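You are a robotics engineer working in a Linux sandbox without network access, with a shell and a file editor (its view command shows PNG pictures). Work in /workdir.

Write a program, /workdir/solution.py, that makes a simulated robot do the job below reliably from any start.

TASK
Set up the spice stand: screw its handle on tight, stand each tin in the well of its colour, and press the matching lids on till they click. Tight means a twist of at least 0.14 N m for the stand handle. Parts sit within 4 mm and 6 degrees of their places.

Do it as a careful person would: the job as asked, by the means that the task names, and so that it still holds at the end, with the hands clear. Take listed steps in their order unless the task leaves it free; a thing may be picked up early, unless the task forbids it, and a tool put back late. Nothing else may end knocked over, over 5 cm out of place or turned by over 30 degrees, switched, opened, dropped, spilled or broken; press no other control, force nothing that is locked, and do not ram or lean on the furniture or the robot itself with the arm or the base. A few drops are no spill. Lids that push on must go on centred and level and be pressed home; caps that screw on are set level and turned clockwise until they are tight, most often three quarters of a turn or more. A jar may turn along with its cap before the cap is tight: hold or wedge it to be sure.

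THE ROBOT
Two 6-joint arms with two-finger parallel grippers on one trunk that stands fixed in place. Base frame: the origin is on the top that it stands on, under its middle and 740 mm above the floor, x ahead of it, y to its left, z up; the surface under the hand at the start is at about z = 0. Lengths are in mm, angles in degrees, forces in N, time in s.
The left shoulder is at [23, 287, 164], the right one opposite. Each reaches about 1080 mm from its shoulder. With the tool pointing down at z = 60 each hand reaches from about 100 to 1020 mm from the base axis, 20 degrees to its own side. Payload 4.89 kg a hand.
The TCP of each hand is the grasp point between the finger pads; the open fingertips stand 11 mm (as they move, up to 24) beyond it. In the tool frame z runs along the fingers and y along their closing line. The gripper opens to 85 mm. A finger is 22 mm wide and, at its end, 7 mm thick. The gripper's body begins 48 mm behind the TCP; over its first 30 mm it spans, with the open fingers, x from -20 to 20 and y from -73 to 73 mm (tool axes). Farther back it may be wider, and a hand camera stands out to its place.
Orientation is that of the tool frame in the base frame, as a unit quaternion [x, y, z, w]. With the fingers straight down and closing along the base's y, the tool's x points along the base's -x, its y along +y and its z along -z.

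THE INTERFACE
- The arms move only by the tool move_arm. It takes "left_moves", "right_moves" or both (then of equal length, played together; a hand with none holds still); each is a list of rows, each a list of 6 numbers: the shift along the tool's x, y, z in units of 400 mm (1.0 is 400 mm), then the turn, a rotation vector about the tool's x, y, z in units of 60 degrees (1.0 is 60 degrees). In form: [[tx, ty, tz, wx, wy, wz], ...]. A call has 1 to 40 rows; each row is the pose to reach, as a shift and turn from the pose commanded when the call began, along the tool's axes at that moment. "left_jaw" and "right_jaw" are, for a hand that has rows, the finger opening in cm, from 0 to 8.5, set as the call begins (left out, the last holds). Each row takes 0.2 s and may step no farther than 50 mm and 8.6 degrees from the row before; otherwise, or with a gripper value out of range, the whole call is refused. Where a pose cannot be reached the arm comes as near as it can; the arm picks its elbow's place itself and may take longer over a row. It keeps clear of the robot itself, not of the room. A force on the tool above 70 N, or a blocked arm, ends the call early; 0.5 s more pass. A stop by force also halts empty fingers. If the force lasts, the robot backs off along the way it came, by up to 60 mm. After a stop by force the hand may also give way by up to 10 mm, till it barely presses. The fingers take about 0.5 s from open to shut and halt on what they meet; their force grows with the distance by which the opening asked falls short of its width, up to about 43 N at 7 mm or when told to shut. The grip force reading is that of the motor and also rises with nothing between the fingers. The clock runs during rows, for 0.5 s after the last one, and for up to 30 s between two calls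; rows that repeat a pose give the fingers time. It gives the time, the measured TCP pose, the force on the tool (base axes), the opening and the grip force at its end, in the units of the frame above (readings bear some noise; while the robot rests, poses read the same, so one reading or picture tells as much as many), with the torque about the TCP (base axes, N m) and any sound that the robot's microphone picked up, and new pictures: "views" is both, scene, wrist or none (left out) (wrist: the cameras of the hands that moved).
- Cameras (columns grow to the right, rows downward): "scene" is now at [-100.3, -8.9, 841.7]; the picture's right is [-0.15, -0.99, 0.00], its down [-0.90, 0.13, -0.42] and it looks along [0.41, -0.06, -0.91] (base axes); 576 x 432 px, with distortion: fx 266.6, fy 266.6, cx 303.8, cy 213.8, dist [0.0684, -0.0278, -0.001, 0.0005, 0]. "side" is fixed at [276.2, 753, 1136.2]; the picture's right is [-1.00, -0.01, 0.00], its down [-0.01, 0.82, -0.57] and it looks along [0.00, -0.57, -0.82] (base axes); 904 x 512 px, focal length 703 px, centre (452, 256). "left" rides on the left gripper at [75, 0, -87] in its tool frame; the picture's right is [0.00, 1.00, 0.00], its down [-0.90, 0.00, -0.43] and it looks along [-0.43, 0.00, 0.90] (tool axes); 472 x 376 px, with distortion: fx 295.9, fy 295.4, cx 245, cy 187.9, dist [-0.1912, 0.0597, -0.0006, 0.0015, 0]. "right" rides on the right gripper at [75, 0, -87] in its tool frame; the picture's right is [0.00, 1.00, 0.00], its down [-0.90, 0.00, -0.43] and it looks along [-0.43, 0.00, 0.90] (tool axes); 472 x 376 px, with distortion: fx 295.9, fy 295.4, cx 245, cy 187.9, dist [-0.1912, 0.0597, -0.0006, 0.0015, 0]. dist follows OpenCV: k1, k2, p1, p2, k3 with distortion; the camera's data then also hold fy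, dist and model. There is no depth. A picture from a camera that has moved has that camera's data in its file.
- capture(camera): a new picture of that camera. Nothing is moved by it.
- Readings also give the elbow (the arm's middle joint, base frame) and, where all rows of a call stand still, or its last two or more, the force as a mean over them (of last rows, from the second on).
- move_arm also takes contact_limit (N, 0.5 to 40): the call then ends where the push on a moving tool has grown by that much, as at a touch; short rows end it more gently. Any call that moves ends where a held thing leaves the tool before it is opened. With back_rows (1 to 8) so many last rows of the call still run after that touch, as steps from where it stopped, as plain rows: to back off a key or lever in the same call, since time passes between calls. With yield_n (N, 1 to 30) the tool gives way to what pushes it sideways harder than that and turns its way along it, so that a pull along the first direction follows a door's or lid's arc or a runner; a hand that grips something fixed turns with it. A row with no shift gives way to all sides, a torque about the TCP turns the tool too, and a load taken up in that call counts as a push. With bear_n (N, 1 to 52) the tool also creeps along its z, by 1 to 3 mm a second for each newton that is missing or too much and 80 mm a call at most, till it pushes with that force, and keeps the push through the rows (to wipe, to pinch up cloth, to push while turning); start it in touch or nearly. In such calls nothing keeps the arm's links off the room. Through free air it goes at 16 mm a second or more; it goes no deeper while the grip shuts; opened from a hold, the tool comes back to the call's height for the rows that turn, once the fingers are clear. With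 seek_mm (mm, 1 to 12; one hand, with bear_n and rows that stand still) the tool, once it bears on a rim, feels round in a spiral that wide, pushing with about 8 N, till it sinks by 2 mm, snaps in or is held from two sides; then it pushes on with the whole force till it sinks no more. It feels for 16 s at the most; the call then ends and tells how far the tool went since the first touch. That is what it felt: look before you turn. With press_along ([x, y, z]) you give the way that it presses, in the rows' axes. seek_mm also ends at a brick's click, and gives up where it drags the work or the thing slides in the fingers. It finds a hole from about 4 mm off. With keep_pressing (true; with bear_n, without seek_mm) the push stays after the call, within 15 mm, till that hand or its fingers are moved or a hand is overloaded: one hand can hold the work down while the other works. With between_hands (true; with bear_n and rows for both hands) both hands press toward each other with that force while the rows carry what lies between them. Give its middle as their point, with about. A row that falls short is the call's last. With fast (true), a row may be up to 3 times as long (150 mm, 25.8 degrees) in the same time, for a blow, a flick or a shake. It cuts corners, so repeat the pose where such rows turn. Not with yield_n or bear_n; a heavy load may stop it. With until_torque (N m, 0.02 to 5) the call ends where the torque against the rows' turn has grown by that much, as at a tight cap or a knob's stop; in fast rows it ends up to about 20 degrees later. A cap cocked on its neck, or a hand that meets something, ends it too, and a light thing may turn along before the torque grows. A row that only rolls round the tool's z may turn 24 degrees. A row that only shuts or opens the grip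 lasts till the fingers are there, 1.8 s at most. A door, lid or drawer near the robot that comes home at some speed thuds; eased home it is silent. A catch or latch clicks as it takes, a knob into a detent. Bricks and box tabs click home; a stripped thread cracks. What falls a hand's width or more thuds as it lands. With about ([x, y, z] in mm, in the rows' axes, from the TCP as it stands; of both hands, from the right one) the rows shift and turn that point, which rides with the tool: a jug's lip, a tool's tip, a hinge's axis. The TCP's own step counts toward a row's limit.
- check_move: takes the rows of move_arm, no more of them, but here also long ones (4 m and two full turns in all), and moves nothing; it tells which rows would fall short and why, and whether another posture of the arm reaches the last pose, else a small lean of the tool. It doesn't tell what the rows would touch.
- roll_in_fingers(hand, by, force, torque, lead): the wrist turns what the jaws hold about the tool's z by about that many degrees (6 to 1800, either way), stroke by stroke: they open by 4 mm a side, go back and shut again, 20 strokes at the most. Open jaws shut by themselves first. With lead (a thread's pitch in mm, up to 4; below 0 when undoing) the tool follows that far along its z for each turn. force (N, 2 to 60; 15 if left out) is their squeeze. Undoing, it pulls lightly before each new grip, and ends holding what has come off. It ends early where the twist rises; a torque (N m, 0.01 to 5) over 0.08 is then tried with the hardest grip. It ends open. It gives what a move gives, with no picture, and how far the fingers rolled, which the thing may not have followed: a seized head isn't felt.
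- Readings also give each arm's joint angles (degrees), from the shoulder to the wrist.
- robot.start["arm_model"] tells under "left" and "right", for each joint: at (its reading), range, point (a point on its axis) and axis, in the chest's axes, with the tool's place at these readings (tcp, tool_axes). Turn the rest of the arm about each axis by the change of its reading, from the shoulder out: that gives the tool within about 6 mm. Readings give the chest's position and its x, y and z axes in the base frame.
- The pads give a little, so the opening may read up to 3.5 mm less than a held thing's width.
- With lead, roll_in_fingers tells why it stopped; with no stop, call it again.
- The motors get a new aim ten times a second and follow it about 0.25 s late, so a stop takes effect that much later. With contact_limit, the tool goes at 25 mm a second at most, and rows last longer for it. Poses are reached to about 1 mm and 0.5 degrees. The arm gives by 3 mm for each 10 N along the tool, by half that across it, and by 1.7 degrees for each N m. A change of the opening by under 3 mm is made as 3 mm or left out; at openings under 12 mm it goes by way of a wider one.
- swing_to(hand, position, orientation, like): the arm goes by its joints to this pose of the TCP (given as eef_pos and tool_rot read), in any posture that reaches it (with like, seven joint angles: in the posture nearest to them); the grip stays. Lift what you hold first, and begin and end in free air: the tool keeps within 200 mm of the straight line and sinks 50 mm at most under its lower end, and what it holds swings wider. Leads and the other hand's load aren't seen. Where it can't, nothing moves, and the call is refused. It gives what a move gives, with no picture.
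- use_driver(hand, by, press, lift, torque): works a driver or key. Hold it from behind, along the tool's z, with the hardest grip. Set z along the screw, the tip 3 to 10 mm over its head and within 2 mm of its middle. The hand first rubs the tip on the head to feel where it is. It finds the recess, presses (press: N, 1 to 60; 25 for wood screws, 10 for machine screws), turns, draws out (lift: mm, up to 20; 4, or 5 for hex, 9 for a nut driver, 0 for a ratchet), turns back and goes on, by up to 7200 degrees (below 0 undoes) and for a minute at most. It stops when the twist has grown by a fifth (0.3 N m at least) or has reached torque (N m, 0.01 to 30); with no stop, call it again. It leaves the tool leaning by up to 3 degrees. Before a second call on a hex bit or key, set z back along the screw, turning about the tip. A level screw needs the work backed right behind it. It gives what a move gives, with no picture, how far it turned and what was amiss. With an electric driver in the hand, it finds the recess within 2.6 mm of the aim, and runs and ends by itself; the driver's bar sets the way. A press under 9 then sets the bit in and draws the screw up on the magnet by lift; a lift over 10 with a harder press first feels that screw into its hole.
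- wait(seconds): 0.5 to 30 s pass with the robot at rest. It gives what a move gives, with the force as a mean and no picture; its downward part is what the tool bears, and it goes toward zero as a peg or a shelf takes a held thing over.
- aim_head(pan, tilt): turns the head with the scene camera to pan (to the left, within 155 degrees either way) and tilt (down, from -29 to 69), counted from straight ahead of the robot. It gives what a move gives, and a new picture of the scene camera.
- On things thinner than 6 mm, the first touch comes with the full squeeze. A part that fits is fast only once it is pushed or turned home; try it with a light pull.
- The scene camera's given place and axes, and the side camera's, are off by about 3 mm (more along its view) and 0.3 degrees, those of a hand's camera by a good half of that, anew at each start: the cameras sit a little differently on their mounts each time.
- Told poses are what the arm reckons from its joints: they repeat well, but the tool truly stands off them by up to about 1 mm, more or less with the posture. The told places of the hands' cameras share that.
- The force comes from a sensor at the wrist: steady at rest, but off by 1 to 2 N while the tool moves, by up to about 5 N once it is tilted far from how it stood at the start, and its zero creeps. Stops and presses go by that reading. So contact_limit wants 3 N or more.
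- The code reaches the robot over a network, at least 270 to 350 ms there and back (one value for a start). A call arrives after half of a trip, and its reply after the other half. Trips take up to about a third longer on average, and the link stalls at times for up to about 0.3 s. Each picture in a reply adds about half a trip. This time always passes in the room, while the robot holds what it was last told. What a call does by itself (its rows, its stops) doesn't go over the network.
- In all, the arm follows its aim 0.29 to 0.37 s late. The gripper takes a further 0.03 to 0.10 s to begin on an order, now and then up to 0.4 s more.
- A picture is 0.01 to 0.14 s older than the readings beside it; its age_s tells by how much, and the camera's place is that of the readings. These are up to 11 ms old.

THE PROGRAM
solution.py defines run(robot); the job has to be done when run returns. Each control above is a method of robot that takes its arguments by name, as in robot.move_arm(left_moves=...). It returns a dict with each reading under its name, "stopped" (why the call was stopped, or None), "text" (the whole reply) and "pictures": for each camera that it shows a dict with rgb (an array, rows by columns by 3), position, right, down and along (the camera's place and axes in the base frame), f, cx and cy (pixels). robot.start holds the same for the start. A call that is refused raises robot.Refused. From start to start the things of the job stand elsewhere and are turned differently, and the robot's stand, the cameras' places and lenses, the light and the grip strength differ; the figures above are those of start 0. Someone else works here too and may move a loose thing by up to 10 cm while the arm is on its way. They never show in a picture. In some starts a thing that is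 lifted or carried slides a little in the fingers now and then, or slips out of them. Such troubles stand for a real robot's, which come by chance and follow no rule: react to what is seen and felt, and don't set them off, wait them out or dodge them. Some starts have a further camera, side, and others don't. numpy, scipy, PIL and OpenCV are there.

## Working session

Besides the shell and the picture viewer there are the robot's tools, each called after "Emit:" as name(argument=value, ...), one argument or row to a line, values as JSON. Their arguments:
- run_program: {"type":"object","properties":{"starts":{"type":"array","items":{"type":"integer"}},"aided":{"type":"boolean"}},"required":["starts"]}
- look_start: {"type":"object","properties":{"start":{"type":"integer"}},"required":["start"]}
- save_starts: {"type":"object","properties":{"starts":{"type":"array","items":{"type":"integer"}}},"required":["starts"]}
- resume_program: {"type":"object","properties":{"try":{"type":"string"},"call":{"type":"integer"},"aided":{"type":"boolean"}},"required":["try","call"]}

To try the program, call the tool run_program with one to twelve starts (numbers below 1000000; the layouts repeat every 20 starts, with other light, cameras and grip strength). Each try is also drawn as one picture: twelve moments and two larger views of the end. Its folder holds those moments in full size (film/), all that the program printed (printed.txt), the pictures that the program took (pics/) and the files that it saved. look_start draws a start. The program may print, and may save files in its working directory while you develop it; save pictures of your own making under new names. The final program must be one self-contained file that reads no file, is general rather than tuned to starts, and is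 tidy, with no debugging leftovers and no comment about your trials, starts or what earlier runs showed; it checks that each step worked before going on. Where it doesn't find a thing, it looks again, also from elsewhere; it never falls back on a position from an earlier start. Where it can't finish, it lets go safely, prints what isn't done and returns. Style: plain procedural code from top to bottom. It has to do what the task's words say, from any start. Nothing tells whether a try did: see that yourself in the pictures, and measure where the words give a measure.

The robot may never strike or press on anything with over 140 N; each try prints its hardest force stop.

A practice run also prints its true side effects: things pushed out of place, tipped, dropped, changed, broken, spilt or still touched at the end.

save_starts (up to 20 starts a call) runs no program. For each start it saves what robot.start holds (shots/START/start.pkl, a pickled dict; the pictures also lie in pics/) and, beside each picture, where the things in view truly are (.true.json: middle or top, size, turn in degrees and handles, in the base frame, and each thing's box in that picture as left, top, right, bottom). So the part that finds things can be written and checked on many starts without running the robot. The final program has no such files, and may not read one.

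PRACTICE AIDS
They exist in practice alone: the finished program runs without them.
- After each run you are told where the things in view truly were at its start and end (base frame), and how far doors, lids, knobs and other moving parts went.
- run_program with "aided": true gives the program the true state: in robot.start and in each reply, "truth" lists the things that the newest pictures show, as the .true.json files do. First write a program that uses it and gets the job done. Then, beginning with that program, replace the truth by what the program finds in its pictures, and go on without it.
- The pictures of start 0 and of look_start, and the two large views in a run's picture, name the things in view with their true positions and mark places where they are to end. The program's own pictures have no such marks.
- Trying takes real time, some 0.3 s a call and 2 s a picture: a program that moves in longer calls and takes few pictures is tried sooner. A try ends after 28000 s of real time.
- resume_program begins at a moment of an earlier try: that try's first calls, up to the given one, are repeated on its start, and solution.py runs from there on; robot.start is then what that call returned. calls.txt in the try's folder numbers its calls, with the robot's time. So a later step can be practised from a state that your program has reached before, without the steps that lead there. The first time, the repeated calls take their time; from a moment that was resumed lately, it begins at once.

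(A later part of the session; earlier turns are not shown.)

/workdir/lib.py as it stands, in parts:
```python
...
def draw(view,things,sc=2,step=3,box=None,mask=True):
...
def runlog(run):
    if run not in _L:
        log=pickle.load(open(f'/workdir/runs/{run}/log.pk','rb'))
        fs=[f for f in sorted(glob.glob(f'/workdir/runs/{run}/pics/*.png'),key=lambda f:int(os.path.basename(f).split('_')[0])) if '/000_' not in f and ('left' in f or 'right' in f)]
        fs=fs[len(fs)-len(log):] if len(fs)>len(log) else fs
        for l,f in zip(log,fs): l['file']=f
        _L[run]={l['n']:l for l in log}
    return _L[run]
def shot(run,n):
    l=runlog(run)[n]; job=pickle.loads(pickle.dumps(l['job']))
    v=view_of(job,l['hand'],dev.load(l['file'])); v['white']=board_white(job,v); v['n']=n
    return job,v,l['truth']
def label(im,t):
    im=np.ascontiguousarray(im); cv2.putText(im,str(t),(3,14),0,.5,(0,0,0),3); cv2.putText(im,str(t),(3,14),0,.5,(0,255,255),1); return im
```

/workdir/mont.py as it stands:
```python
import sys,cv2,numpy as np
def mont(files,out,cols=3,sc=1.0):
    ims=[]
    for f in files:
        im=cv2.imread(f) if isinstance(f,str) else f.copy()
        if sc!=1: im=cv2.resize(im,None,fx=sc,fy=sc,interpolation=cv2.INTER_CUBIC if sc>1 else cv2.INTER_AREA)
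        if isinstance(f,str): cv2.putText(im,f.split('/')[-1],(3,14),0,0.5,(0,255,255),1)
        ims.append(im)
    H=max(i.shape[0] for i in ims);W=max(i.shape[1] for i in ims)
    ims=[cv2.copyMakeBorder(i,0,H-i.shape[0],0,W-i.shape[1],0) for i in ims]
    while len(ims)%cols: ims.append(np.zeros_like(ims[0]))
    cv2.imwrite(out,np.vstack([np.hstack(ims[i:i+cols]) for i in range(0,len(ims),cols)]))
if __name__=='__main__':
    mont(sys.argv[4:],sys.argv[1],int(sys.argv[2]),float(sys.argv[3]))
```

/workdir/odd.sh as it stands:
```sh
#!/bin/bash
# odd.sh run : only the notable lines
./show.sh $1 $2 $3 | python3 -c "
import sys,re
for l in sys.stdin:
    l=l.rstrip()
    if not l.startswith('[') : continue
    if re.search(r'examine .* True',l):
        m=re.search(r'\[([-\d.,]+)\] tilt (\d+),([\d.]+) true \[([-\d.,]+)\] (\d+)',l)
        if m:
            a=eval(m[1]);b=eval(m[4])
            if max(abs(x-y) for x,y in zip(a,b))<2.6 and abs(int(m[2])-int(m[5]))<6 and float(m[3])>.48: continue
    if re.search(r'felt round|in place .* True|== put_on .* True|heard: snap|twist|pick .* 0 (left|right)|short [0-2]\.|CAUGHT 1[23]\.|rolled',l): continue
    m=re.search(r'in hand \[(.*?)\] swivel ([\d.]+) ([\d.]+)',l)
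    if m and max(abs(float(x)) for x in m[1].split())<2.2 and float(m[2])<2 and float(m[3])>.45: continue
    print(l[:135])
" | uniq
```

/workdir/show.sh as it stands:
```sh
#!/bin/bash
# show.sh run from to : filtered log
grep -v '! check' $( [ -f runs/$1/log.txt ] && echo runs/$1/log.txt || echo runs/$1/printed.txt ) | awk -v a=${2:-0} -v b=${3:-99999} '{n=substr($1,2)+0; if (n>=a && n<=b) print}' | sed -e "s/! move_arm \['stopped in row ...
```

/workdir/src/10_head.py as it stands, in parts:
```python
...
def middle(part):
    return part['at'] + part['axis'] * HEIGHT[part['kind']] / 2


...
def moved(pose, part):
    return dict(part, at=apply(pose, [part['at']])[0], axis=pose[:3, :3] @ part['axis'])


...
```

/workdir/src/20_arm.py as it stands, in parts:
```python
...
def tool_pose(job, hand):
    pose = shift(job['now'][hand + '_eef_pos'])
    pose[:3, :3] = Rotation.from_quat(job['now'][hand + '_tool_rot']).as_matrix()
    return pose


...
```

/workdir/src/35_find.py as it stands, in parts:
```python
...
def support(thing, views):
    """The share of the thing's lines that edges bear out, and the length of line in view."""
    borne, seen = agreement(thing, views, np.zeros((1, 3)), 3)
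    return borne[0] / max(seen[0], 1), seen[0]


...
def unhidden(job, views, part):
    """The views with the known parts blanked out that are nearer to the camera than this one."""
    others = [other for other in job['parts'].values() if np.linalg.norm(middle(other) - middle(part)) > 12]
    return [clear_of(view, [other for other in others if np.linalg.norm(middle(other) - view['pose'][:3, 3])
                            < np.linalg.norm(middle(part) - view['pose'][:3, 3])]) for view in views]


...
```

Emit:
run_program(
  starts=[60,61,62,63,64,65,66,67,74,78],
  aided=true,
)

```text
start 60: the program ran to its end; ended at 894 s after 448 calls; force stops 0; side effects: none; picture: runs/028_start60/film.png
truly, at the start (base frame, mm): spice stand middle [290.0, -36.0, 30.0], turned -91.0 degrees; yellow spice tin middle [426.0, 317.0, 32.0], turned -115.0 degrees; red spice tin middle [296.0, 299.0, 36.0], turned -108.0 degrees; green spice tin middle [376.0, 215.0, 36.0], turned -50.0 degrees; white spice tin middle [119.0, 196.0, 23.0], turned 96.0 degrees; black spice tin middle [393.0, 115.0, 36.0], turned -119.0 degrees; purple spice tin middle [313.0, 131.0, 36.0], turned -91.0 degrees; yellow tin lid middle [382.0, -390.0, 17.0], turned -73.0 degrees; red tin lid middle [468.0, -341.0, 14.0], turned 44.0 degrees; green tin lid middle [337.0, -205.0, 17.0], turned 13.0 degrees; white tin lid middle [431.0, -219.0, 17.0], turned 98.0 degrees; black tin lid middle [226.0, -292.0, 17.0], turned 31.0 degrees; purple tin lid middle [309.0, -296.0, 17.0], turned 89.0 degrees; stand handle middle [249.0, -416.0, 21.0], turned -156.0 degrees; spice stand leaflet middle [581.0, -29.0, 133.0], turned -91.0 degrees; white prep board middle [311.0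, -49.0, 5.0], turned -91.0 degrees
truly, at the end (base frame, mm): spice stand middle [290.0, -36.0, 30.0], turned -92.0 degrees; yellow spice tin middle [289.0, -107.0, 48.0], turned -151.0 degrees; red spice tin middle [352.0, -73.0, 48.0], turned -176.0 degrees; green spice tin middle [354.0, -1.0, 48.0], turned -26.0 degrees; white spice tin middle [293.0, 37.0, 48.0], turned 46.0 degrees; black spice tin middle [229.0, 2.0, 48.0], turned -176.0 degrees; purple spice tin middle [227.0, -70.0, 48.0], turned -127.0 degrees; yellow tin lid middle [289.0, -107.0, 70.0], turned -86.0 degrees; red tin lid middle [352.0, -73.0, 70.0], turned 25.0 degrees; green tin lid middle [354.0, -1.0, 70.0], turned 156.0 degrees; white tin lid middle [293.0, 37.0, 70.0], turned 175.0 degrees; black tin lid middle [229.0, 2.0, 70.0], turned 18.0 degrees; purple tin lid middle [227.0, -70.0, 70.0], turned 16.0 degrees; stand handle middle [290.0, -36.0, 83.0], turned -37.0 degrees; green napkin middle [288.0, -614.0, 23.0], its own corners [[303.0, -617.0, 1.0], [321.0, -510.0, 1.0], [256.0, -545.0, 14.0], [271.0, -733.0, 1.0]], 23% lying open
All done.

start 61: the program ran to its end; ended at 869 s after 427 calls; force stops 0; side effects: none; picture: runs/028_start61/film.png
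truly, at the start (base frame, mm): spice stand middle [360.0, 36.0, 30.0], turned -90.0 degrees; yellow spice tin middle [382.0, 403.0, 32.0], turned -104.0 degrees; red spice tin middle [162.0, 188.0, 23.0], turned 87.0 degrees; green spice tin middle [535.0, 341.0, 31.0], turned 157.0 degrees; white spice tin middle [181.0, 327.0, 26.0], turned 14.0 degrees; black spice tin middle [451.0, 215.0, 36.0], turned -72.0 degrees; purple spice tin middle [347.0, 255.0, 36.0], turned -61.0 degrees; yellow tin lid middle [474.0, -293.0, 17.0], turned -135.0 degrees; red tin lid middle [478.0, -206.0, 17.0], turned 144.0 degrees; green tin lid middle [358.0, -129.0, 17.0], turned 90.0 degrees; white tin lid middle [448.0, -130.0, 17.0], turned 90.0 degrees; black tin lid middle [280.0, -131.0, 17.0], turned -31.0 degrees; purple tin lid middle [298.0, -282.0, 17.0], turned -152.0 degrees; stand handle middle [291.0, -203.0, 25.0], turned 90.0 degrees; spice stand leaflet middle [633.0, 45.0, 133.0], turned -91.0 degrees; white prep board middle [360.0, 36.0, 5.0], turned -90.0 degrees
truly, at the end (base frame, mm): spice stand middle [360.0, 36.0, 30.0], turned -90.0 degrees; yellow spice tin middle [361.0, -37.0, 48.0], turned -141.0 degrees; red spice tin middle [422.0, 0.0, 48.0], turned -124.0 degrees; green spice tin middle [424.0, 72.0, 48.0], turned 161.0 degrees; white spice tin middle [362.0, 108.0, 48.0], turned -82.0 degrees; black spice tin middle [299.0, 72.0, 48.0], turned -136.0 degrees; purple spice tin middle [299.0, 1.0, 48.0], turned -127.0 degrees; yellow tin lid middle [361.0, -37.0, 70.0], turned -32.0 degrees; red tin lid middle [422.0, 0.0, 70.0], turned 139.0 degrees; green tin lid middle [424.0, 72.0, 70.0], turned 61.0 degrees; white tin lid middle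 [362.0, 108.0, 70.0], turned 105.0 degrees; black tin lid middle [299.0, 72.0, 70.0], turned -83.0 degrees; purple tin lid middle [299.0, 1.0, 70.0], turned -123.0 degrees; stand handle middle [360.0, 36.0, 83.0], turned -52.0 degrees; green napkin middle [338.0, -514.0, 23.0], its own corners [[353.0, -517.0, 1.0], [371.0, -410.0, 1.0], [306.0, -445.0, 14.0], [321.0, -633.0, 1.0]], 23% lying open
All done.

start 62: the program ran to its end; ended at 905 s after 486 calls; force stops 0; side effects: none; picture: runs/028_start62/film.png
truly, at the start (base frame, mm): spice stand middle [353.0, -21.0, 30.0], turned -89.0 degrees; yellow spice tin middle [359.0, 319.0, 36.0], turned 40.0 degrees; red spice tin middle [260.0, 158.0, 36.0], turned -107.0 degrees; green spice tin middle [455.0, 320.0, 36.0], turned -126.0 degrees; white spice tin middle [166.0, 273.0, 26.0], turned -45.0 degrees; black spice tin middle [480.0, 170.0, 36.0], turned 108.0 degrees; purple spice tin middle [350.0, 144.0, 36.0], turned -138.0 degrees; yellow tin lid middle [268.0, -269.0, 17.0], turned 91.0 degrees; red tin lid middle [518.0, -319.0, 15.0], turned 59.0 degrees; green tin lid middle [357.0, -185.0, 17.0], turned 91.0 degrees; white tin lid middle [446.0, -196.0, 17.0], turned 70.0 degrees; black tin lid middle [267.0, -187.0, 17.0], turned 91.0 degrees; purple tin lid middle [302.0, -371.0, 17.0], turned -101.0 degrees; stand handle middle [409.0, -320.0, 25.0], turned -116.0 degrees; spice stand leaflet middle [631.0, 5.0, 133.0], turned -89.0 degrees; white prep board middle [353.0, -21.0, 5.0], turned -89.0 degrees
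truly, at the end (base frame, mm): spice stand middle [352.0, -22.0, 30.0], turned -91.0 degrees; yellow spice tin middle [351.0, -95.0, 48.0], turned -61.0 degrees; red spice tin middle [414.0, -59.0, 48.0], turned -130.0 degrees; green spice tin middle [416.0, 13.0, 48.0], turned -144.0 degrees; white spice tin middle [354.0, 50.0, 48.0], turned -70.0 degrees; black spice tin middle [348.0, 172.0, 36.0], turned -145.0 degrees; purple spice tin middle [290.0, -58.0, 48.0], turned 159.0 degrees; yellow tin lid middle [351.0, -95.0, 70.0], turned -138.0 degrees; red tin lid middle [414.0, -59.0, 70.0], turned 90.0 degrees; green tin lid middle [416.0, 13.0, 70.0], turned 63.0 degrees; white tin lid middle [354.0, 50.0, 70.0], turned 149.0 degrees; black tin lid middle [267.0, -187.0, 17.0], turned 91.0 degrees; purple tin lid middle [290.0, -58.0, 70.0], turned -102.0 degrees; stand handle middle [352.0, -22.0, 83.0], turned 161.0 degrees; white prep board middle [353.0, -20.0, 5.0], turned -89.0 degrees; green napkin middle [338.0, -614.0, 23.0], its own corners [[353.0, -617.0, 1.0], [371.0, -510.0, 1.0], [306.0, -545.0, 14.0], [321.0, -733.0, 1.0]], 23% lying open
CRASH

start 63: the program ran to its end; ended at 1487 s after 992 calls; force stops 0; side effects: none; picture: runs/028_start63/film.png
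truly, at the start (base frame, mm): spice stand middle [316.0, 17.0, 30.0], turned -91.0 degrees; yellow spice tin middle [320.0, 287.0, 36.0], turned -82.0 degrees; red spice tin middle [218.0, 190.0, 36.0], turned -142.0 degrees; green spice tin middle [370.0, 359.0, 36.0], turned 149.0 degrees; white spice tin middle [253.0, 309.0, 36.0], turned -83.0 degrees; black spice tin middle [409.0, 196.0, 36.0], turned -73.0 degrees; purple spice tin middle [305.0, 216.0, 36.0], turned 139.0 degrees; yellow tin lid middle [213.0, -255.0, 17.0], turned -152.0 degrees; red tin lid middle [421.0, -290.0, 17.0], turned -22.0 degrees; green tin lid middle [315.0, -177.0, 17.0], turned -108.0 degrees; white tin lid middle [440.0, -165.0, 17.0], turned 176.0 degrees; black tin lid middle [234.0, -158.0, 17.0], turned -104.0 degrees; purple tin lid middle [292.0, -292.0, 17.0], turned 175.0 degrees; stand handle middle [278.0, -357.0, 15.0], turned -88.0 degrees; spice stand leaflet middle [587.0, 56.0, 133.0], turned -91.0 degrees
truly, at the end (base frame, mm): spice stand middle [316.0, 19.0, 30.0], turned -94.0 degrees; yellow spice tin middle [310.0, -53.0, 48.0], turned -135.0 degrees; red spice tin middle [375.0, -22.0, 48.0], turned 166.0 degrees; green spice tin middle [379.0, 50.0, 48.0], turned 139.0 degrees; white spice tin middle [321.0, 92.0, 48.0], turned -149.0 degrees; black spice tin middle [256.0, 60.0, 48.0], turned -154.0 degrees; purple spice tin middle [251.0, -12.0, 48.0], turned 50.0 degrees; yellow tin lid middle [375.0, 225.0, 17.0], turned 2.0 degrees; red tin lid middle [375.0, -22.0, 70.0], turned -38.0 degrees; green tin lid middle [379.0, 50.0, 70.0], turned -132.0 degrees; white tin lid middle [321.0, 92.0, 70.0], turned -117.0 degrees; black tin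 lid middle [223.0, -174.0, 17.0], turned -159.0 degrees; purple tin lid middle [373.0, -199.0, 17.0], turned 105.0 degrees; stand handle middle [316.0, 19.0, 83.0], turned 19.0 degrees; green napkin middle [288.0, -564.0, 23.0], its own corners [[303.0, -567.0, 1.0], [321.0, -460.0, 1.0], [256.0, -495.0, 14.0], [271.0, -683.0, 1.0]], 23% lying open
Not done: yellow lid, purple lid, black lid

start 64: the program ran to its end; ended at 754 s after 395 calls; force stops 0; side effects: none; picture: runs/028_start64/film.png
truly, at the start (base frame, mm): spice stand middle [313.0, 103.0, 30.0], turned -90.0 degrees; yellow spice tin middle [334.0, 389.0, 36.0], turned 177.0 degrees; red spice tin middle [244.0, 257.0, 36.0], turned -16.0 degrees; green spice tin middle [424.0, 390.0, 36.0], turned -151.0 degrees; white spice tin middle [173.0, 360.0, 36.0], turned -103.0 degrees; black spice tin middle [448.0, 250.0, 36.0], turned -5.0 degrees; purple spice tin middle [343.0, 283.0, 36.0], turned 150.0 degrees; yellow tin lid middle [214.0, -174.0, 17.0], turned -39.0 degrees; red tin lid middle [467.0, -204.0, 16.0], turned 140.0 degrees; green tin lid middle [313.0, -62.0, 17.0], turned 90.0 degrees; white tin lid middle [437.0, -63.0, 17.0], turned 54.0 degrees; black tin lid middle [204.0, -73.0, 17.0], turned -54.0 degrees; purple tin lid middle [360.0, -154.0, 17.0], turned 135.0 degrees; stand handle middle [295.0, -235.0, 22.0], turned -10.0 degrees; spice stand leaflet middle [587.0, 100.0, 133.0], turned -89.0 degrees; white prep board middle [313.0, 103.0, 5.0], turned -90.0 degrees
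truly, at the end (base frame, mm): spice stand middle [312.0, 102.0, 30.0], turned -97.0 degrees; yellow spice tin middle [302.0, 30.0, 48.0], turned 75.0 degrees; red spice tin middle [370.0, 58.0, 48.0], turned -65.0 degrees; green spice tin middle [379.0, 131.0, 48.0], turned -134.0 degrees; white spice tin middle [321.0, 173.0, 48.0], turned -159.0 degrees; black spice tin middle [255.0, 145.0, 48.0], turned 111.0 degrees; purple spice tin middle [246.0, 74.0, 48.0], turned 59.0 degrees; yellow tin lid middle [302.0, 30.0, 70.0], turned -38.0 degrees; red tin lid middle [370.0, 58.0, 70.0], turned -127.0 degrees; green tin lid middle [379.0, 131.0, 70.0], turned -138.0 degrees; white tin lid middle [321.0, 173.0, 70.0], turned 108.0 degrees; black tin lid middle [255.0, 145.0, 70.0], turned -52.0 degrees; purple tin lid middle [246.0, 74.0, 70.0], turned -137.0 degrees; stand handle middle [312.0, 102.0, 83.0], turned -12.0 degrees; green napkin middle [288.0, -464.0, 23.0], its own corners [[303.0, -467.0, 1.0], [321.0, -360.0, 1.0], [256.0, -395.0, 14.0], [271.0, -583.0, 1.0]], 23% lying open; spice stand leaflet middle [587.0, 100.0, 133.0], turned -89.0 degrees
All done.

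start 65: the program ran to its end; ended at 854 s after 427 calls; force stops 0; side effects: none; picture: runs/028_start65/film.png
truly, at the start (base frame, mm): spice stand middle [313.0, 3.0, 30.0], turned -90.0 degrees; yellow spice tin middle [360.0, 352.0, 36.0], turned -82.0 degrees; red spice tin middle [210.0, 202.0, 36.0], turned -128.0 degrees; green spice tin middle [330.0, 268.0, 36.0], turned -174.0 degrees; white spice tin middle [140.0, 308.0, 26.0], turned 84.0 degrees; black spice tin middle [432.0, 173.0, 36.0], turned 118.0 degrees; purple spice tin middle [303.0, 161.0, 36.0], turned 27.0 degrees; yellow tin lid middle [384.0, -313.0, 17.0], turned 42.0 degrees; red tin lid middle [281.0, -342.0, 17.0], turned 161.0 degrees; green tin lid middle [348.0, -170.0, 17.0], turned -143.0 degrees; white tin lid middle [441.0, -163.0, 17.0], turned 175.0 degrees; black tin lid middle [199.0, -158.0, 17.0], turned -62.0 degrees; purple tin lid middle [470.0, -297.0, 15.0], turned 35.0 degrees; stand handle middle [376.0, -237.0, 25.0], turned 33.0 degrees; spice stand leaflet middle [583.0, 3.0, 133.0], turned -90.0 degrees
truly, at the end (base frame, mm): spice stand middle [313.0, 3.0, 30.0], turned -90.0 degrees; yellow spice tin middle [314.0, -70.0, 48.0], turned -173.0 degrees; red spice tin middle [376.0, -34.0, 48.0], turned -172.0 degrees; green spice tin middle [377.0, 38.0, 48.0], turned -151.0 degrees; white spice tin middle [315.0, 75.0, 48.0], turned 51.0 degrees; black spice tin middle [250.0, 39.0, 48.0], turned 48.0 degrees; purple spice tin middle [251.0, -33.0, 48.0], turned -51.0 degrees; yellow tin lid middle [314.0, -70.0, 70.0], turned 79.0 degrees; red tin lid middle [376.0, -34.0, 70.0], turned 179.0 degrees; green tin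 lid middle [377.0, 38.0, 70.0], turned 171.0 degrees; white tin lid middle [315.0, 75.0, 70.0], turned -96.0 degrees; black tin lid middle [250.0, 39.0, 70.0], turned -111.0 degrees; purple tin lid middle [251.0, -33.0, 70.0], turned 55.0 degrees; stand handle middle [313.0, 3.0, 83.0], turned -26.0 degrees; green napkin middle [288.0, -564.0, 23.0], its own corners [[303.0, -567.0, 1.0], [321.0, -460.0, 1.0], [256.0, -495.0, 14.0], [271.0, -683.0, 1.0]], 23% lying open
All done.

start 66: the program ran to its end; ended at 737 s after 377 calls; force stops 0; side effects: none; picture: runs/028_start66/film.png
truly, at the start (base frame, mm): spice stand middle [341.0, -8.0, 30.0], turned -177.0 degrees; yellow spice tin middle [379.0, 369.0, 32.0], turned 131.0 degrees; red spice tin middle [211.0, 159.0, 36.0], turned 81.0 degrees; green spice tin middle [315.0, 251.0, 36.0], turned 71.0 degrees; white spice tin middle [126.0, 238.0, 26.0], turned -36.0 degrees; black spice tin middle [405.0, 213.0, 36.0], turned -75.0 degrees; purple spice tin middle [300.0, 173.0, 36.0], turned -126.0 degrees; yellow tin lid middle [331.0, -243.0, 17.0], turned -65.0 degrees; red tin lid middle [470.0, -258.0, 15.0], turned -98.0 degrees; green tin lid middle [313.0, -162.0, 17.0], turned 90.0 degrees; white tin lid middle [403.0, -162.0, 17.0], turned 90.0 degrees; black tin lid middle [156.0, -128.0, 15.0], turned 16.0 degrees; purple tin lid middle [300.0, -330.0, 17.0], turned 153.0 degrees; stand handle middle [407.0, -324.0, 25.0], turned -26.0 degrees; spice stand leaflet middle [579.0, 68.0, 133.0], turned -89.0 degrees; white prep board middle [313.0, 3.0, 5.0], turned -90.0 degrees
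truly, at the end (base frame, mm): spice stand middle [341.0, -8.0, 30.0], turned -177.0 degrees; yellow spice tin middle [270.0, -11.0, 48.0], turned 27.0 degrees; red spice tin middle [309.0, -73.0, 48.0], turned 20.0 degrees; green spice tin middle [381.0, -69.0, 48.0], turned -31.0 degrees; white spice tin middle [413.0, -4.0, 48.0], turned -58.0 degrees; black spice tin middle [372.0, 57.0, 48.0], turned -113.0 degrees; purple spice tin middle [300.0, 52.0, 48.0], turned -46.0 degrees; yellow tin lid middle [270.0, -11.0, 70.0], turned -96.0 degrees; red tin lid middle [309.0, -73.0, 70.0], turned -38.0 degrees; green tin lid middle [381.0, -69.0, 70.0], turned 103.0 degrees; white tin lid middle [413.0, -4.0, 70.0], turned 32.0 degrees; black tin lid middle [372.0, 57.0, 70.0], turned 25.0 degrees; purple tin lid middle [300.0, 52.0, 70.0], turned 144.0 degrees; stand handle middle [341.0, -8.0, 83.0], turned 170.0 degrees; green napkin middle [288.0, -564.0, 23.0], its own corners [[303.0, -567.0, 1.0], [321.0, -460.0, 1.0], [256.0, -495.0, 14.0], [271.0, -683.0, 1.0]], 23% lying open
All done.

start 67: the program ran to its end; ended at 836 s after 460 calls; force stops 0; side effects: none; picture: runs/028_start67/film.png
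truly, at the start (base frame, mm): spice stand middle [363.0, 3.0, 30.0], turned -90.0 degrees; yellow spice tin middle [368.0, 327.0, 36.0], turned 80.0 degrees; red spice tin middle [262.0, 206.0, 36.0], turned -154.0 degrees; green spice tin middle [479.0, 294.0, 36.0], turned -23.0 degrees; white spice tin middle [195.0, 304.0, 31.0], turned 78.0 degrees; black spice tin middle [475.0, 222.0, 36.0], turned -75.0 degrees; purple spice tin middle [363.0, 183.0, 36.0], turned -90.0 degrees; yellow tin lid middle [209.0, -183.0, 16.0], turned -96.0 degrees; red tin lid middle [512.0, -277.0, 17.0], turned 71.0 degrees; green tin lid middle [377.0, -166.0, 17.0], turned 142.0 degrees; white tin lid middle [482.0, -144.0, 17.0], turned -175.0 degrees; black tin lid middle [297.0, -151.0, 17.0], turned 90.0 degrees; purple tin lid middle [363.0, -244.0, 17.0], turned 90.0 degrees; stand handle middle [329.0, -310.0, 25.0], turned 57.0 degrees; spice stand leaflet middle [633.0, 13.0, 133.0], turned -91.0 degrees; white prep board middle [363.0, 3.0, 5.0], turned -90.0 degrees
truly, at the end (base frame, mm): spice stand middle [362.0, 2.0, 30.0], turned -91.0 degrees; yellow spice tin middle [360.0, -70.0, 48.0], turned -1.0 degrees; red spice tin middle [424.0, -36.0, 48.0], turned 163.0 degrees; green spice tin middle [427.0, 37.0, 48.0], turned 27.0 degrees; white spice tin middle [365.0, 73.0, 48.0], turned 19.0 degrees; black spice tin middle [302.0, 39.0, 48.0], turned 36.0 degrees; purple spice tin middle [298.0, -33.0, 48.0], turned -166.0 degrees; yellow tin lid middle [360.0, -70.0, 70.0], turned -16.0 degrees; red tin lid middle [424.0, -36.0, 70.0], turned 84.0 degrees; green tin lid middle [427.0, 37.0, 70.0], turned -135.0 degrees; white tin lid middle [365.0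, 73.0, 70.0], turned -103.0 degrees; black tin lid middle [302.0, 39.0, 70.0], turned 40.0 degrees; purple tin lid middle [298.0, -33.0, 70.0], turned 109.0 degrees; stand handle middle [362.0, 2.0, 83.0], turned -11.0 degrees; green napkin middle [338.0, -564.0, 23.0], its own corners [[353.0, -567.0, 1.0], [371.0, -460.0, 1.0], [306.0, -495.0, 14.0], [321.0, -683.0, 1.0]], 23% lying open
All done.

start 74: the program ran to its end; ended at 966 s after 514 calls; force stops 0; side effects: none; picture: runs/028_start74/film.png
truly, at the start (base frame, mm): spice stand middle [363.0, -47.0, 30.0], turned -90.0 degrees; yellow spice tin middle [416.0, 206.0, 36.0], turned -55.0 degrees; red spice tin middle [335.0, 353.0, 23.0], turned 175.0 degrees; green spice tin middle [562.0, 251.0, 23.0], turned -99.0 degrees; white spice tin middle [176.0, 191.0, 26.0], turned 157.0 degrees; black spice tin middle [438.0, 120.0, 36.0], turned -36.0 degrees; purple spice tin middle [346.0, 128.0, 36.0], turned 58.0 degrees; yellow tin lid middle [273.0, -294.0, 17.0], turned 90.0 degrees; red tin lid middle [474.0, -342.0, 17.0], turned -102.0 degrees; green tin lid middle [373.0, -212.0, 17.0], turned 23.0 degrees; white tin lid middle [480.0, -217.0, 17.0], turned -45.0 degrees; black tin lid middle [256.0, -203.0, 17.0], turned 63.0 degrees; purple tin lid middle [382.0, -366.0, 17.0], turned -5.0 degrees; stand handle middle [302.0, -368.0, 25.0], turned -138.0 degrees; spice stand leaflet middle [633.0, -122.0, 133.0], turned -90.0 degrees; white prep board middle [363.0, -47.0, 5.0], turned -90.0 degrees
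truly, at the end (base frame, mm): spice stand middle [361.0, -48.0, 30.0], turned -92.0 degrees; yellow spice tin middle [358.0, -121.0, 48.0], turned -128.0 degrees; red spice tin middle [422.0, -88.0, 48.0], turned -51.0 degrees; green spice tin middle [425.0, -15.0, 48.0], turned 157.0 degrees; white spice tin middle [364.0, 23.0, 48.0], turned 143.0 degrees; black spice tin middle [301.0, -10.0, 48.0], turned -48.0 degrees; purple spice tin middle [296.0, -82.0, 48.0], turned -12.0 degrees; yellow tin lid middle [358.0, -121.0, 70.0], turned 47.0 degrees; red tin lid middle [422.0, -88.0, 70.0], turned 63.0 degrees; green tin lid middle [425.0, -15.0, 70.0], turned -13.0 degrees; white tin lid middle [364.0, 23.0, 70.0], turned 32.0 degrees; black tin lid middle [301.0, -10.0, 70.0], turned 73.0 degrees; purple tin lid middle [296.0, -82.0, 70.0], turned -10.0 degrees; stand handle middle [361.0, -48.0, 83.0], turned -70.0 degrees; green napkin middle [338.0, -614.0, 23.0], its own corners [[353.0, -617.0, 1.0], [371.0, -510.0, 1.0], [306.0, -545.0, 14.0], [321.0, -733.0, 1.0]], 23% lying open; spice stand leaflet middle [633.0, -122.0, 133.0], turned -90.0 degrees
All done.

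start 78: the program ran to its end; ended at 1850 s after 1044 calls; force stops 1, the hardest at 75 N; side effects: none; picture: runs/028_start78/film.png
truly, at the start (base frame, mm): spice stand middle [313.0, -47.0, 30.0], turned -90.0 degrees; yellow spice tin middle [354.0, 319.0, 32.0], turned 132.0 degrees; red spice tin middle [113.0, 115.0, 23.0], turned 91.0 degrees; green spice tin middle [460.0, 211.0, 36.0], turned -116.0 degrees; white spice tin middle [113.0, 247.0, 23.0], turned 88.0 degrees; black spice tin middle [390.0, 116.0, 36.0], turned 23.0 degrees; purple spice tin middle [313.0, 133.0, 36.0], turned -90.0 degrees; yellow tin lid middle [223.0, -294.0, 17.0], turned 90.0 degrees; red tin lid middle [470.0, -299.0, 15.0], turned -11.0 degrees; green tin lid middle [327.0, -256.0, 17.0], turned -20.0 degrees; white tin lid middle [403.0, -212.0, 17.0], turned 90.0 degrees; black tin lid middle [223.0, -212.0, 17.0], turned 90.0 degrees; purple tin lid middle [294.0, -368.0, 17.0], turned 22.0 degrees; stand handle middle [411.0, -394.0, 22.0], turned -52.0 degrees; spice stand leaflet middle [583.0, -47.0, 133.0], turned -90.0 degrees; white prep board middle [313.0, -47.0, 5.0], turned -90.0 degrees
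truly, at the end (base frame, mm): spice stand middle [313.0, -48.0, 30.0], turned -90.0 degrees; yellow spice tin middle [313.0, -119.0, 48.0], turned 102.0 degrees; red spice tin middle [376.0, -85.0, 48.0], turned -179.0 degrees; green spice tin middle [474.0, 13.0, 30.0], turned 180.0 degrees; white spice tin middle [201.0, 135.0, 36.0], turned 96.0 degrees; black spice tin middle [252.0, -13.0, 48.0], turned -58.0 degrees; purple spice tin middle [251.0, -84.0, 48.0], turned -110.0 degrees; yellow tin lid middle [313.0, -119.0, 70.0], turned 100.0 degrees; red tin lid middle [376.0, -85.0, 70.0], turned 69.0 degrees; green tin lid middle [327.0, -256.0, 17.0], turned -20.0 degrees; white tin lid middle [403.0, -212.0, 17.0], turned 90.0 degrees; black tin lid middle [252.0, -13.0, 70.0], turned 180.0 degrees; purple tin lid middle [251.0, -84.0, 70.0], turned 24.0 degrees; stand handle middle [313.0, -48.0, 83.0], turned -62.0 degrees; green napkin middle [288.0, -614.0, 23.0], its own corners [[303.0, -617.0, 1.0], [321.0, -510.0, 1.0], [256.0, -545.0, 14.0], [271.0, -733.0, 1.0]], 23% lying open; spice stand leaflet middle [583.0, -47.0, 133.0], turned -90.0 degrees
Not done: white tin, green tin, white lid, green lid
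```

```bash
cd /workdir; grep -A14 CRASH runs/028_start62/log.txt | tail -16; ./odd.sh 028_start62 | tail -32
```

```text
[486 904s] CRASH enexpr>
    part = max((try_part(job, kind, spot, near, soft) for kind in HEIGHT), key=lambda part: evidence(part, near))
                ~~~~~~~~^^^^^^^^^^^^^^^^^^^^^^^^^^^^^
  File "solution.py", line 873, in try_part
    return max((settle(job, part, views) for part in best), key=lambda part: evidence(part, views))
  File "solution.py", line 873, in <genexpr>
    return max((settle(job, part, views) for part in best), key=lambda part: evidence(part, views))
                ~~~~~~^^^^^^^^^^^^^^^^^^
  File "solution.py", line 840, in settle
    tilted = loose = fit(part, views, LOOSE)
                     ~~~^^^^^^^^^^^^^^^^^^^^
  File "solution.py", line 695, in fit
    points, across, scale, misses, weights = map(np.concatenate, zip(*(measure(view, thing, reach) for view in views)))
    ^^^^^^^^^^^^^^^^^^^^^^^^^^^^^^^^^^^^^^
ValueError: not enough values to unpack (expected 5, got 0)
[325 638s] CAUGHT 8.1 off [-0.1 0.4] F [-0.2,0.5,0.0]
[361 702s] short 3.7 off [ 0.7 -0.2] F [1.3,0.0,3.0]
[403 782s] examine black lid False GONE true [267.0,-187.0,17.0] 0
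[403 782s] NAMING 0 1 missing [black lid]
[403 782s] pick black lid 0 FAILED 50.0
[409 794s] NAMING 0 1 missing [black lid]
[415 812s] NAMING 0 1 missing [black lid]
[415 812s] ON STAND black lid True [289.3,14.4,61.3] tilt 15 true [267.0,-187.0,17.0] 0
[415 812s] SEARCH black lid True [289.3,14.4,61.3] tilt 15 true [267.0,-187.0,17.0] 0
[421 835s] examine black lid True [288.4,15.1,60.7] tilt 14,0.49 true [267.0,-187.0,17.0] 0
[423 837s] examine black lid True [288.3,15.7,61.9] tilt 14,0.45 true [267.0,-187.0,17.0] 0
[428 844s] in hand [-11.1 -0.5 9.6] swivel 0.4 0.49 [286.8,4.7,82.4] tilt 14
[431 848s] SEAT NOT SEEN
[434 851s] in hand [1.6 0.4 2.1] swivel 26.1 0.56 [376.0,-35.4,198.5] tilt 1
[437 857s] SEAT NOT SEEN
[443 862s] SEAT NOT SEEN
[449 868s] SEAT NOT SEEN
[459 880s] set down [344. 230. 125.]
[459 880s] == put_on black lid FAILED
[462 883s] examine black lid True [354.7,181.1,27.2] tilt 10,0.75 true [267.0,-187.0,17.0] 0
[465 885s] examine black lid True [365.5,200.0,17.0] tilt 0,0.45 true [267.0,-187.0,17.0] 0
[468 888s] examine black lid True [352.4,179.2,17.0] tilt 0,0.49 true [267.0,-187.0,17.0] 0
[471 890s] examine black lid True [353.7,183.5,31.4] tilt 4,0.64 true [267.0,-187.0,17.0] 0
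[471 890s] pick black lid 0 FAILED 47.6
[474 892s] examine black lid True [361.8,182.1,25.7] tilt 7,0.63 true [267.0,-187.0,17.0] 0
[476 895s] examine black lid True [361.6,182.0,35.5] tilt 90,0.35 true [267.0,-187.0,17.0] 0
[477 897s] pick black lid 0 FAILED 47.6
[480 899s] examine black lid True [371.2,192.3,35.5] tilt 90,0.35 true [267.0,-187.0,17.0] 0
[483 902s] examine black lid True [357.7,184.3,39.9] tilt 107,0.57 true [267.0,-187.0,17.0] 0
[486 904s] examine black lid False GONE true [267.0,-187.0,17.0] 0
[486 904s] CRASH enexpr>
[486 904s] cpu 73 real 1578 {move_arm: 268,984,check_move: 81,103,capture: 132,188,roll_in_fingers: 5,213}
```

```bash
cd /workdir && ./odd.sh 028_start63 | head -60
```

```text
[24 26s] find stand [316. 16. 10.] -271 0.67
[44 59s] NAMING 13 13 missing []
[44 59s] survey True {left: [-0.4,-1.0,-1.5,-0.1,0.2,0.0],right: [-1.8,-1.6,-2.3,-0.2,-0.1,-0.2]} stand [315.5 17.4 10. ] -271 missing 
[47 79s] pick handle 75 FAILED 0.0 27
[57 94s] pick handle 90 left 20.8 44
[69 94s] NO ROUTE right [ 445. -417. 290.] [ 367. -537. 290.]
[76 130s] set down [445. 449. 94.]
[88 150s] pick handle 60 right 20.8 44
[91 155s] NO ROUTE right [438. 443. 60.] [484. 449. 78.]
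[98 167s] set down [462. 441. 83.]
[114 192s] pick handle 60 left 20.5 44
[117 197s] in hand [ 1.1 -0.5 0. ] swivel 0.0 0.44 [475.7,474.6,72.8] tilt 0
[122 206s] set down [432. 527. 82.]
[125 211s] examine handle True [474.0,476.1,46.5] tilt 0,0.43 true [474.0,477.0,47.0] 0
[127 214s] examine handle True [474.1,476.2,46.5] tilt 0,0.46 true [474.0,477.0,47.0] 0
[135 226s] in hand [ 0.9 0.1 -0.2] swivel 0.0 0.44 [315.7,16.9,151.4] tilt 0
[137 228s] in hand [-0.3 -0. -0.2] swivel 0.0 0.44 [316.1,17.7,106.7] tilt 0
[164 368s] ! move_arm ["right hand out of reach,approached as far as the arm can: row 6 row 6: the arm would meet the robots body; shor
[165 369s] pick white tin 60 FAILED 28.0 28
[177 369s] NO ROUTE left [ 56. 822. 292.] [443. 451. 290.]
[190 400s] ! move_arm [right hand out of reach,approached as far as the arm can: row 2 row 2: the arm would meet the other arm; short b
[191 401s] pick white tin 0 FAILED 28.0
[198 409s] ! move_arm [right hand out of reach,approached as far as the arm can: row 3 row 3: the arm would meet the other arm; short b
[199 410s] pick white tin 0 FAILED 28.0
[211 410s] NO ROUTE left [443. 452. 289.] [ 56. 823. 290.]
[224 442s] ! move_arm ["right hand out of reach,approached as far as the arm can: row 5 row 5: the arm would meet the robots body; shor
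[225 443s] pick white tin 60 FAILED 28.0 28
[235 455s] pick white tin 60 right 45.2 40
[243 467s] set down [165. 265. 86.]
[246 471s] examine white tin True [227.0,275.3,36.0] tilt 0,0.52 true [224.0,276.0,36.0] 0
[248 473s] examine white tin True [226.8,275.3,36.0] tilt 0,0.51 true [224.0,276.0,36.0] 0
[412 738s] CAUGHT 8.4 off [-0.1 0.3] F [-1.3,-2.5,4.4]
[433 772s] examine red lid True [423.6,-291.8,17.0] tilt 0,0.79 true [421.0,-290.0,17.0] 0
[446 795s] CAUGHT 8.2 off [0.1 0.5] F [0.6,-1.6,0.5]
[472 838s] pick yellow lid 60 right 50.5 17
[480 852s] set down [ 424. -242. 64.]
[485 857s] examine yellow lid True [375.6,-200.6,17.0] tilt 0,0.78 true [373.0,-200.0,17.0] 0
[493 870s] in hand [ 2.4 -0.5 -0.7] swivel 0.0 0.63 [302.9,-55.2,137.2] tilt 0
[493 870s] SEAT NOT SEEN
[499 876s] SEAT NOT SEEN
[505 882s] SEAT NOT SEEN
[512 894s] in hand [-2.2 1.9 1.3] swivel 2.6 0.73 [296.1,-52.6,134.2] tilt 3
[512 894s] SEAT NOT SEEN
[515 897s] in hand [ 1.4 0.9 -2.1] swivel 3.8 0.8 [306.9,-1.1,216.1] tilt 27
[523 910s] set down [373. 226. 95.]
[523 910s] == put_on yellow lid FAILED
[538 934s] SEAT NOT SEEN
[544 940s] SEAT NOT SEEN
[550 946s] SEAT NOT SEEN
[556 953s] SEAT NOT SEEN
[567 968s] set down [374. 226. 94.]
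[567 968s] == put_on yellow lid FAILED
[580 985s] SEAT NOT SEEN
[586 990s] SEAT NOT SEEN
[592 996s] SEAT NOT SEEN
[598 1002s] SEAT NOT SEEN
[609 1018s] set down [374. 226. 95.]
[609 1018s] == put_on yellow lid FAILED
[622 1034s] SEAT NOT SEEN
[628 1040s] SEAT NOT SEEN
```

```bash
cd /workdir && ./odd.sh 028_start78 | head -90
```

```text
[24 27s] find stand [313. -49. 10.] -270 0.73
[44 61s] NAMING 14 13 missing []
[44 61s] survey True {left: [1.9,-0.2,3.1,-0.1,0.1,-0.0],right: [0.9,1.6,-4.3,0.1,-0.0,-0.1]} stand [313.6 -45.7 10. ] -270 missing []
[56 98s] pick handle 60 right 20.8 44
[64 113s] set down [ 376. -438. 93.]
[107 280s] pick white tin 60 FAILED 27.9 28
[113 297s] examine white tin True [111.1,248.2,23.0] tilt 90,0.48 true [113.0,247.0,23.0] 90
[113 297s] pick white tin 60 FAILED 27.9 28
[119 314s] pick white tin 60 FAILED 27.9 40
[132 342s] in hand [ 3.2 -0.2 -2.9] swivel 2.3 0.64 [114.1,248.4,53.4] tilt 88
[132 342s] pick white tin 60 left 45.9 40
[140 356s] set down [190. 140. 84.]
[143 360s] examine white tin False GONE true [200.0,199.0,36.0] 180
[143 360s] NAMING 1 10 missing [white tin]
[143 360s] pick white tin 0 FAILED 45.9
[149 366s] NAMING 0 8 missing [white tin]
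[157 376s] NAMING 2 3 missing [white tin]
[157 376s] ON STAND white tin False true [200.0,199.0,36.0] 180
[162 393s] NAMING 0 9 missing [white tin]
[165 398s] NAMING 0 8 missing [white tin]
[168 401s] NAMING 0 7 missing [white tin]
[171 405s] NAMING 0 8 missing [white tin]
[171 405s] ON STAND white tin False true [200.0,199.0,36.0] 180
[176 417s] NAMING 1 10 missing [white tin]
[181 426s] NAMING 0 11 missing [white tin]
[184 431s] NAMING 0 11 missing [white tin]
[189 440s] NAMING 0 7 missing [white tin]
[189 440s] ON STAND white tin False true [200.0,199.0,36.0] 180
[192 447s] NAMING 0 11 missing [white tin]
[195 452s] NAMING 1 9 missing [white tin]
[198 456s] NAMING 1 7 missing [white tin,white lid]
[201 461s] NAMING 0 11 missing [white tin,white lid]
[204 468s] NAMING 1 12 missing [white tin,white lid]
[207 472s] NAMING 1 11 missing [white tin,white lid]
[210 475s] NAMING 0 12 missing [white tin,white lid]
[210 475s] SEARCH white tin False true [200.0,199.0,36.0] 180
[218 489s] NAMING 1 8 missing [white lid]
[218 489s] SEARCH white tin True [200.5,200.1,36.0] tilt 0 true [200.0,199.0,36.0] 180
[221 492s] examine white tin False GONE true [200.0,199.0,36.0] 180
[221 492s] NAMING 1 9 missing [white tin,white lid]
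[221 492s] pick white tin 0 FAILED 45.9
[227 499s] NAMING 1 8 missing [white lid]
[227 499s] SEARCH white tin True [391.5,116.2,36.0] tilt 0 true [200.0,199.0,36.0] 180
[230 503s] examine white tin False GONE true [200.0,199.0,36.0] 180
[230 503s] NAMING 1 10 missing [white tin,white lid]
[230 503s] pick white tin 0 FAILED 45.9
[236 509s] NAMING 1 8 missing [white lid]
[236 509s] SEARCH white tin True [212.8,195.3,36.0] tilt 0 true [200.0,199.0,36.0] 180
[239 514s] examine white tin False GONE true [200.0,199.0,36.0] 180
[239 514s] NAMING 1 9 missing [white tin,white lid]
[239 514s] pick white tin 0 FAILED 45.9
[245 520s] NAMING 1 9 missing [white lid]
[245 520s] SEARCH white tin True [391.5,116.6,36.0] tilt 0 true [200.0,199.0,36.0] 180
[248 524s] examine white tin False GONE true [200.0,199.0,36.0] 180
[248 524s] NAMING 1 10 missing [white tin,white lid]
[248 524s] pick white tin 0 FAILED 45.9
[254 530s] NAMING 1 8 missing [white lid]
[254 530s] SEARCH white tin True [212.5,195.7,36.0] tilt 0 true [200.0,199.0,36.0] 180
[257 536s] examine white tin False GONE true [200.0,199.0,36.0] 180
[257 536s] NAMING 1 9 missing [white tin,white lid]
[257 536s] pick white tin 0 FAILED 45.9
[263 542s] NAMING 0 8 missing [white tin,white lid]
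[271 552s] NAMING 4 5 missing []
[271 552s] SEARCH white tin True [391.9,116.8,36.0] tilt 180 true [200.0,199.0,36.0] 180
[276 568s] examine white tin False GONE true [200.0,199.0,36.0] 180
[276 568s] NAMING 1 8 missing [white tin]
[276 568s] pick white tin 60 FAILED 45.9 28
[282 574s] NAMING 1 7 missing [black lid]
[282 574s] SEARCH white tin True [390.1,117.5,36.0] tilt 180 true [200.0,199.0,36.0] 180
[285 579s] examine white tin False GONE true [200.0,199.0,36.0] 180
[285 579s] NAMING 1 8 missing [white tin]
[285 579s] pick white tin 60 FAILED 45.9 28
[291 586s] NAMING 2 7 missing [black lid]
[291 586s] SEARCH white tin True [390.4,117.7,36.0] tilt 180 true [200.0,199.0,36.0] 180
[294 590s] examine white tin False GONE true [200.0,199.0,36.0] 180
[294 590s] NAMING 1 8 missing [white tin]
[294 590s] pick white tin 60 FAILED 45.9 28
[300 597s] NAMING 2 7 missing [black lid]
[300 597s] SEARCH white tin True [390.3,117.5,36.0] tilt 180 true [200.0,199.0,36.0] 180
[303 602s] examine white tin False GONE true [200.0,199.0,36.0] 180
[303 602s] NAMING 1 8 missing [white tin]
[303 602s] pick white tin 60 FAILED 45.9 28
[309 608s] NAMING 1 7 missing [black lid]
[309 608s] SEARCH white tin True [390.4,117.6,36.0] tilt 180 true [200.0,199.0,36.0] 180
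[312 613s] examine white tin False GONE true [200.0,199.0,36.0] 180
[312 613s] NAMING 1 8 missing [white tin]
[312 613s] pick white tin 60 FAILED 45.9 28
[318 620s] NAMING 1 7 missing [black lid]
[318 620s] SEARCH white tin True [390.6,117.5,36.0] tilt 180 true [200.0,199.0,36.0] 180
[321 624s] examine white tin False GONE true [200.0,199.0,36.0] 180
```

```bash
cd /workdir && cat > /tmp/a.py <<'E'
exec(open('lib.py').read())
np.set_printoptions(suppress=True,precision=2)
ims=[]
for run,n,names in [('028_start62',403,['black lid']),('028_start63',493,['yellow tin']),('028_start63',538,['yellow tin']),('028_start78',143,['white tin']),('028_start78',135,[]),('028_start78',132,[])]:
    if n not in runlog(run): n=min(runlog(run),key=lambda k:abs(k-n))
    job,v,T=shot(run,n)
    things=[job['parts'][k] for k in names]
    if job['held']: things.append(moved(tool_pose(job,v['hand']),job['load'][v['hand']]))
    for k in names: print(run,n,k,middle(job['parts'][k]),T[k]['centre'],support(job['parts'][k],unhidden(job,[v],job['parts'][k])),v['white'])
    ims.append(label(draw(v,things,1),f'{run} {n}'))
mont(ims,'v/a.png',3)
E
python3 /tmp/a.py
```

```text
028_start62 403 black lid [   9.88 -116.9     7.  ] [267.0, -187.0, 17.0] (np.float64(0.0018996453542014387), np.float64(213.00360050115268)) [175.25 160.19 145.83]
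028_start63 493 yellow tin [301.82 -52.68  47.97] [310.0, -53.0, 48.0] (np.float64(0.05885574447049174), np.float64(252.36449339072897)) [185.48 182.76 174.79]
028_start63 538 yellow tin [293.75 -50.82  47.97] [310.0, -53.0, 48.0] (np.float64(-0.024475062609032948), np.float64(248.85201273741592)) [187.52 174.25 163.12]
028_start78 143 white tin [200.09 200.24  36.  ] [200.0, 199.0, 36.0] (np.float64(0.45873634906902694), np.float64(263.05941605654925)) [178.43 182.1  186.03]
```

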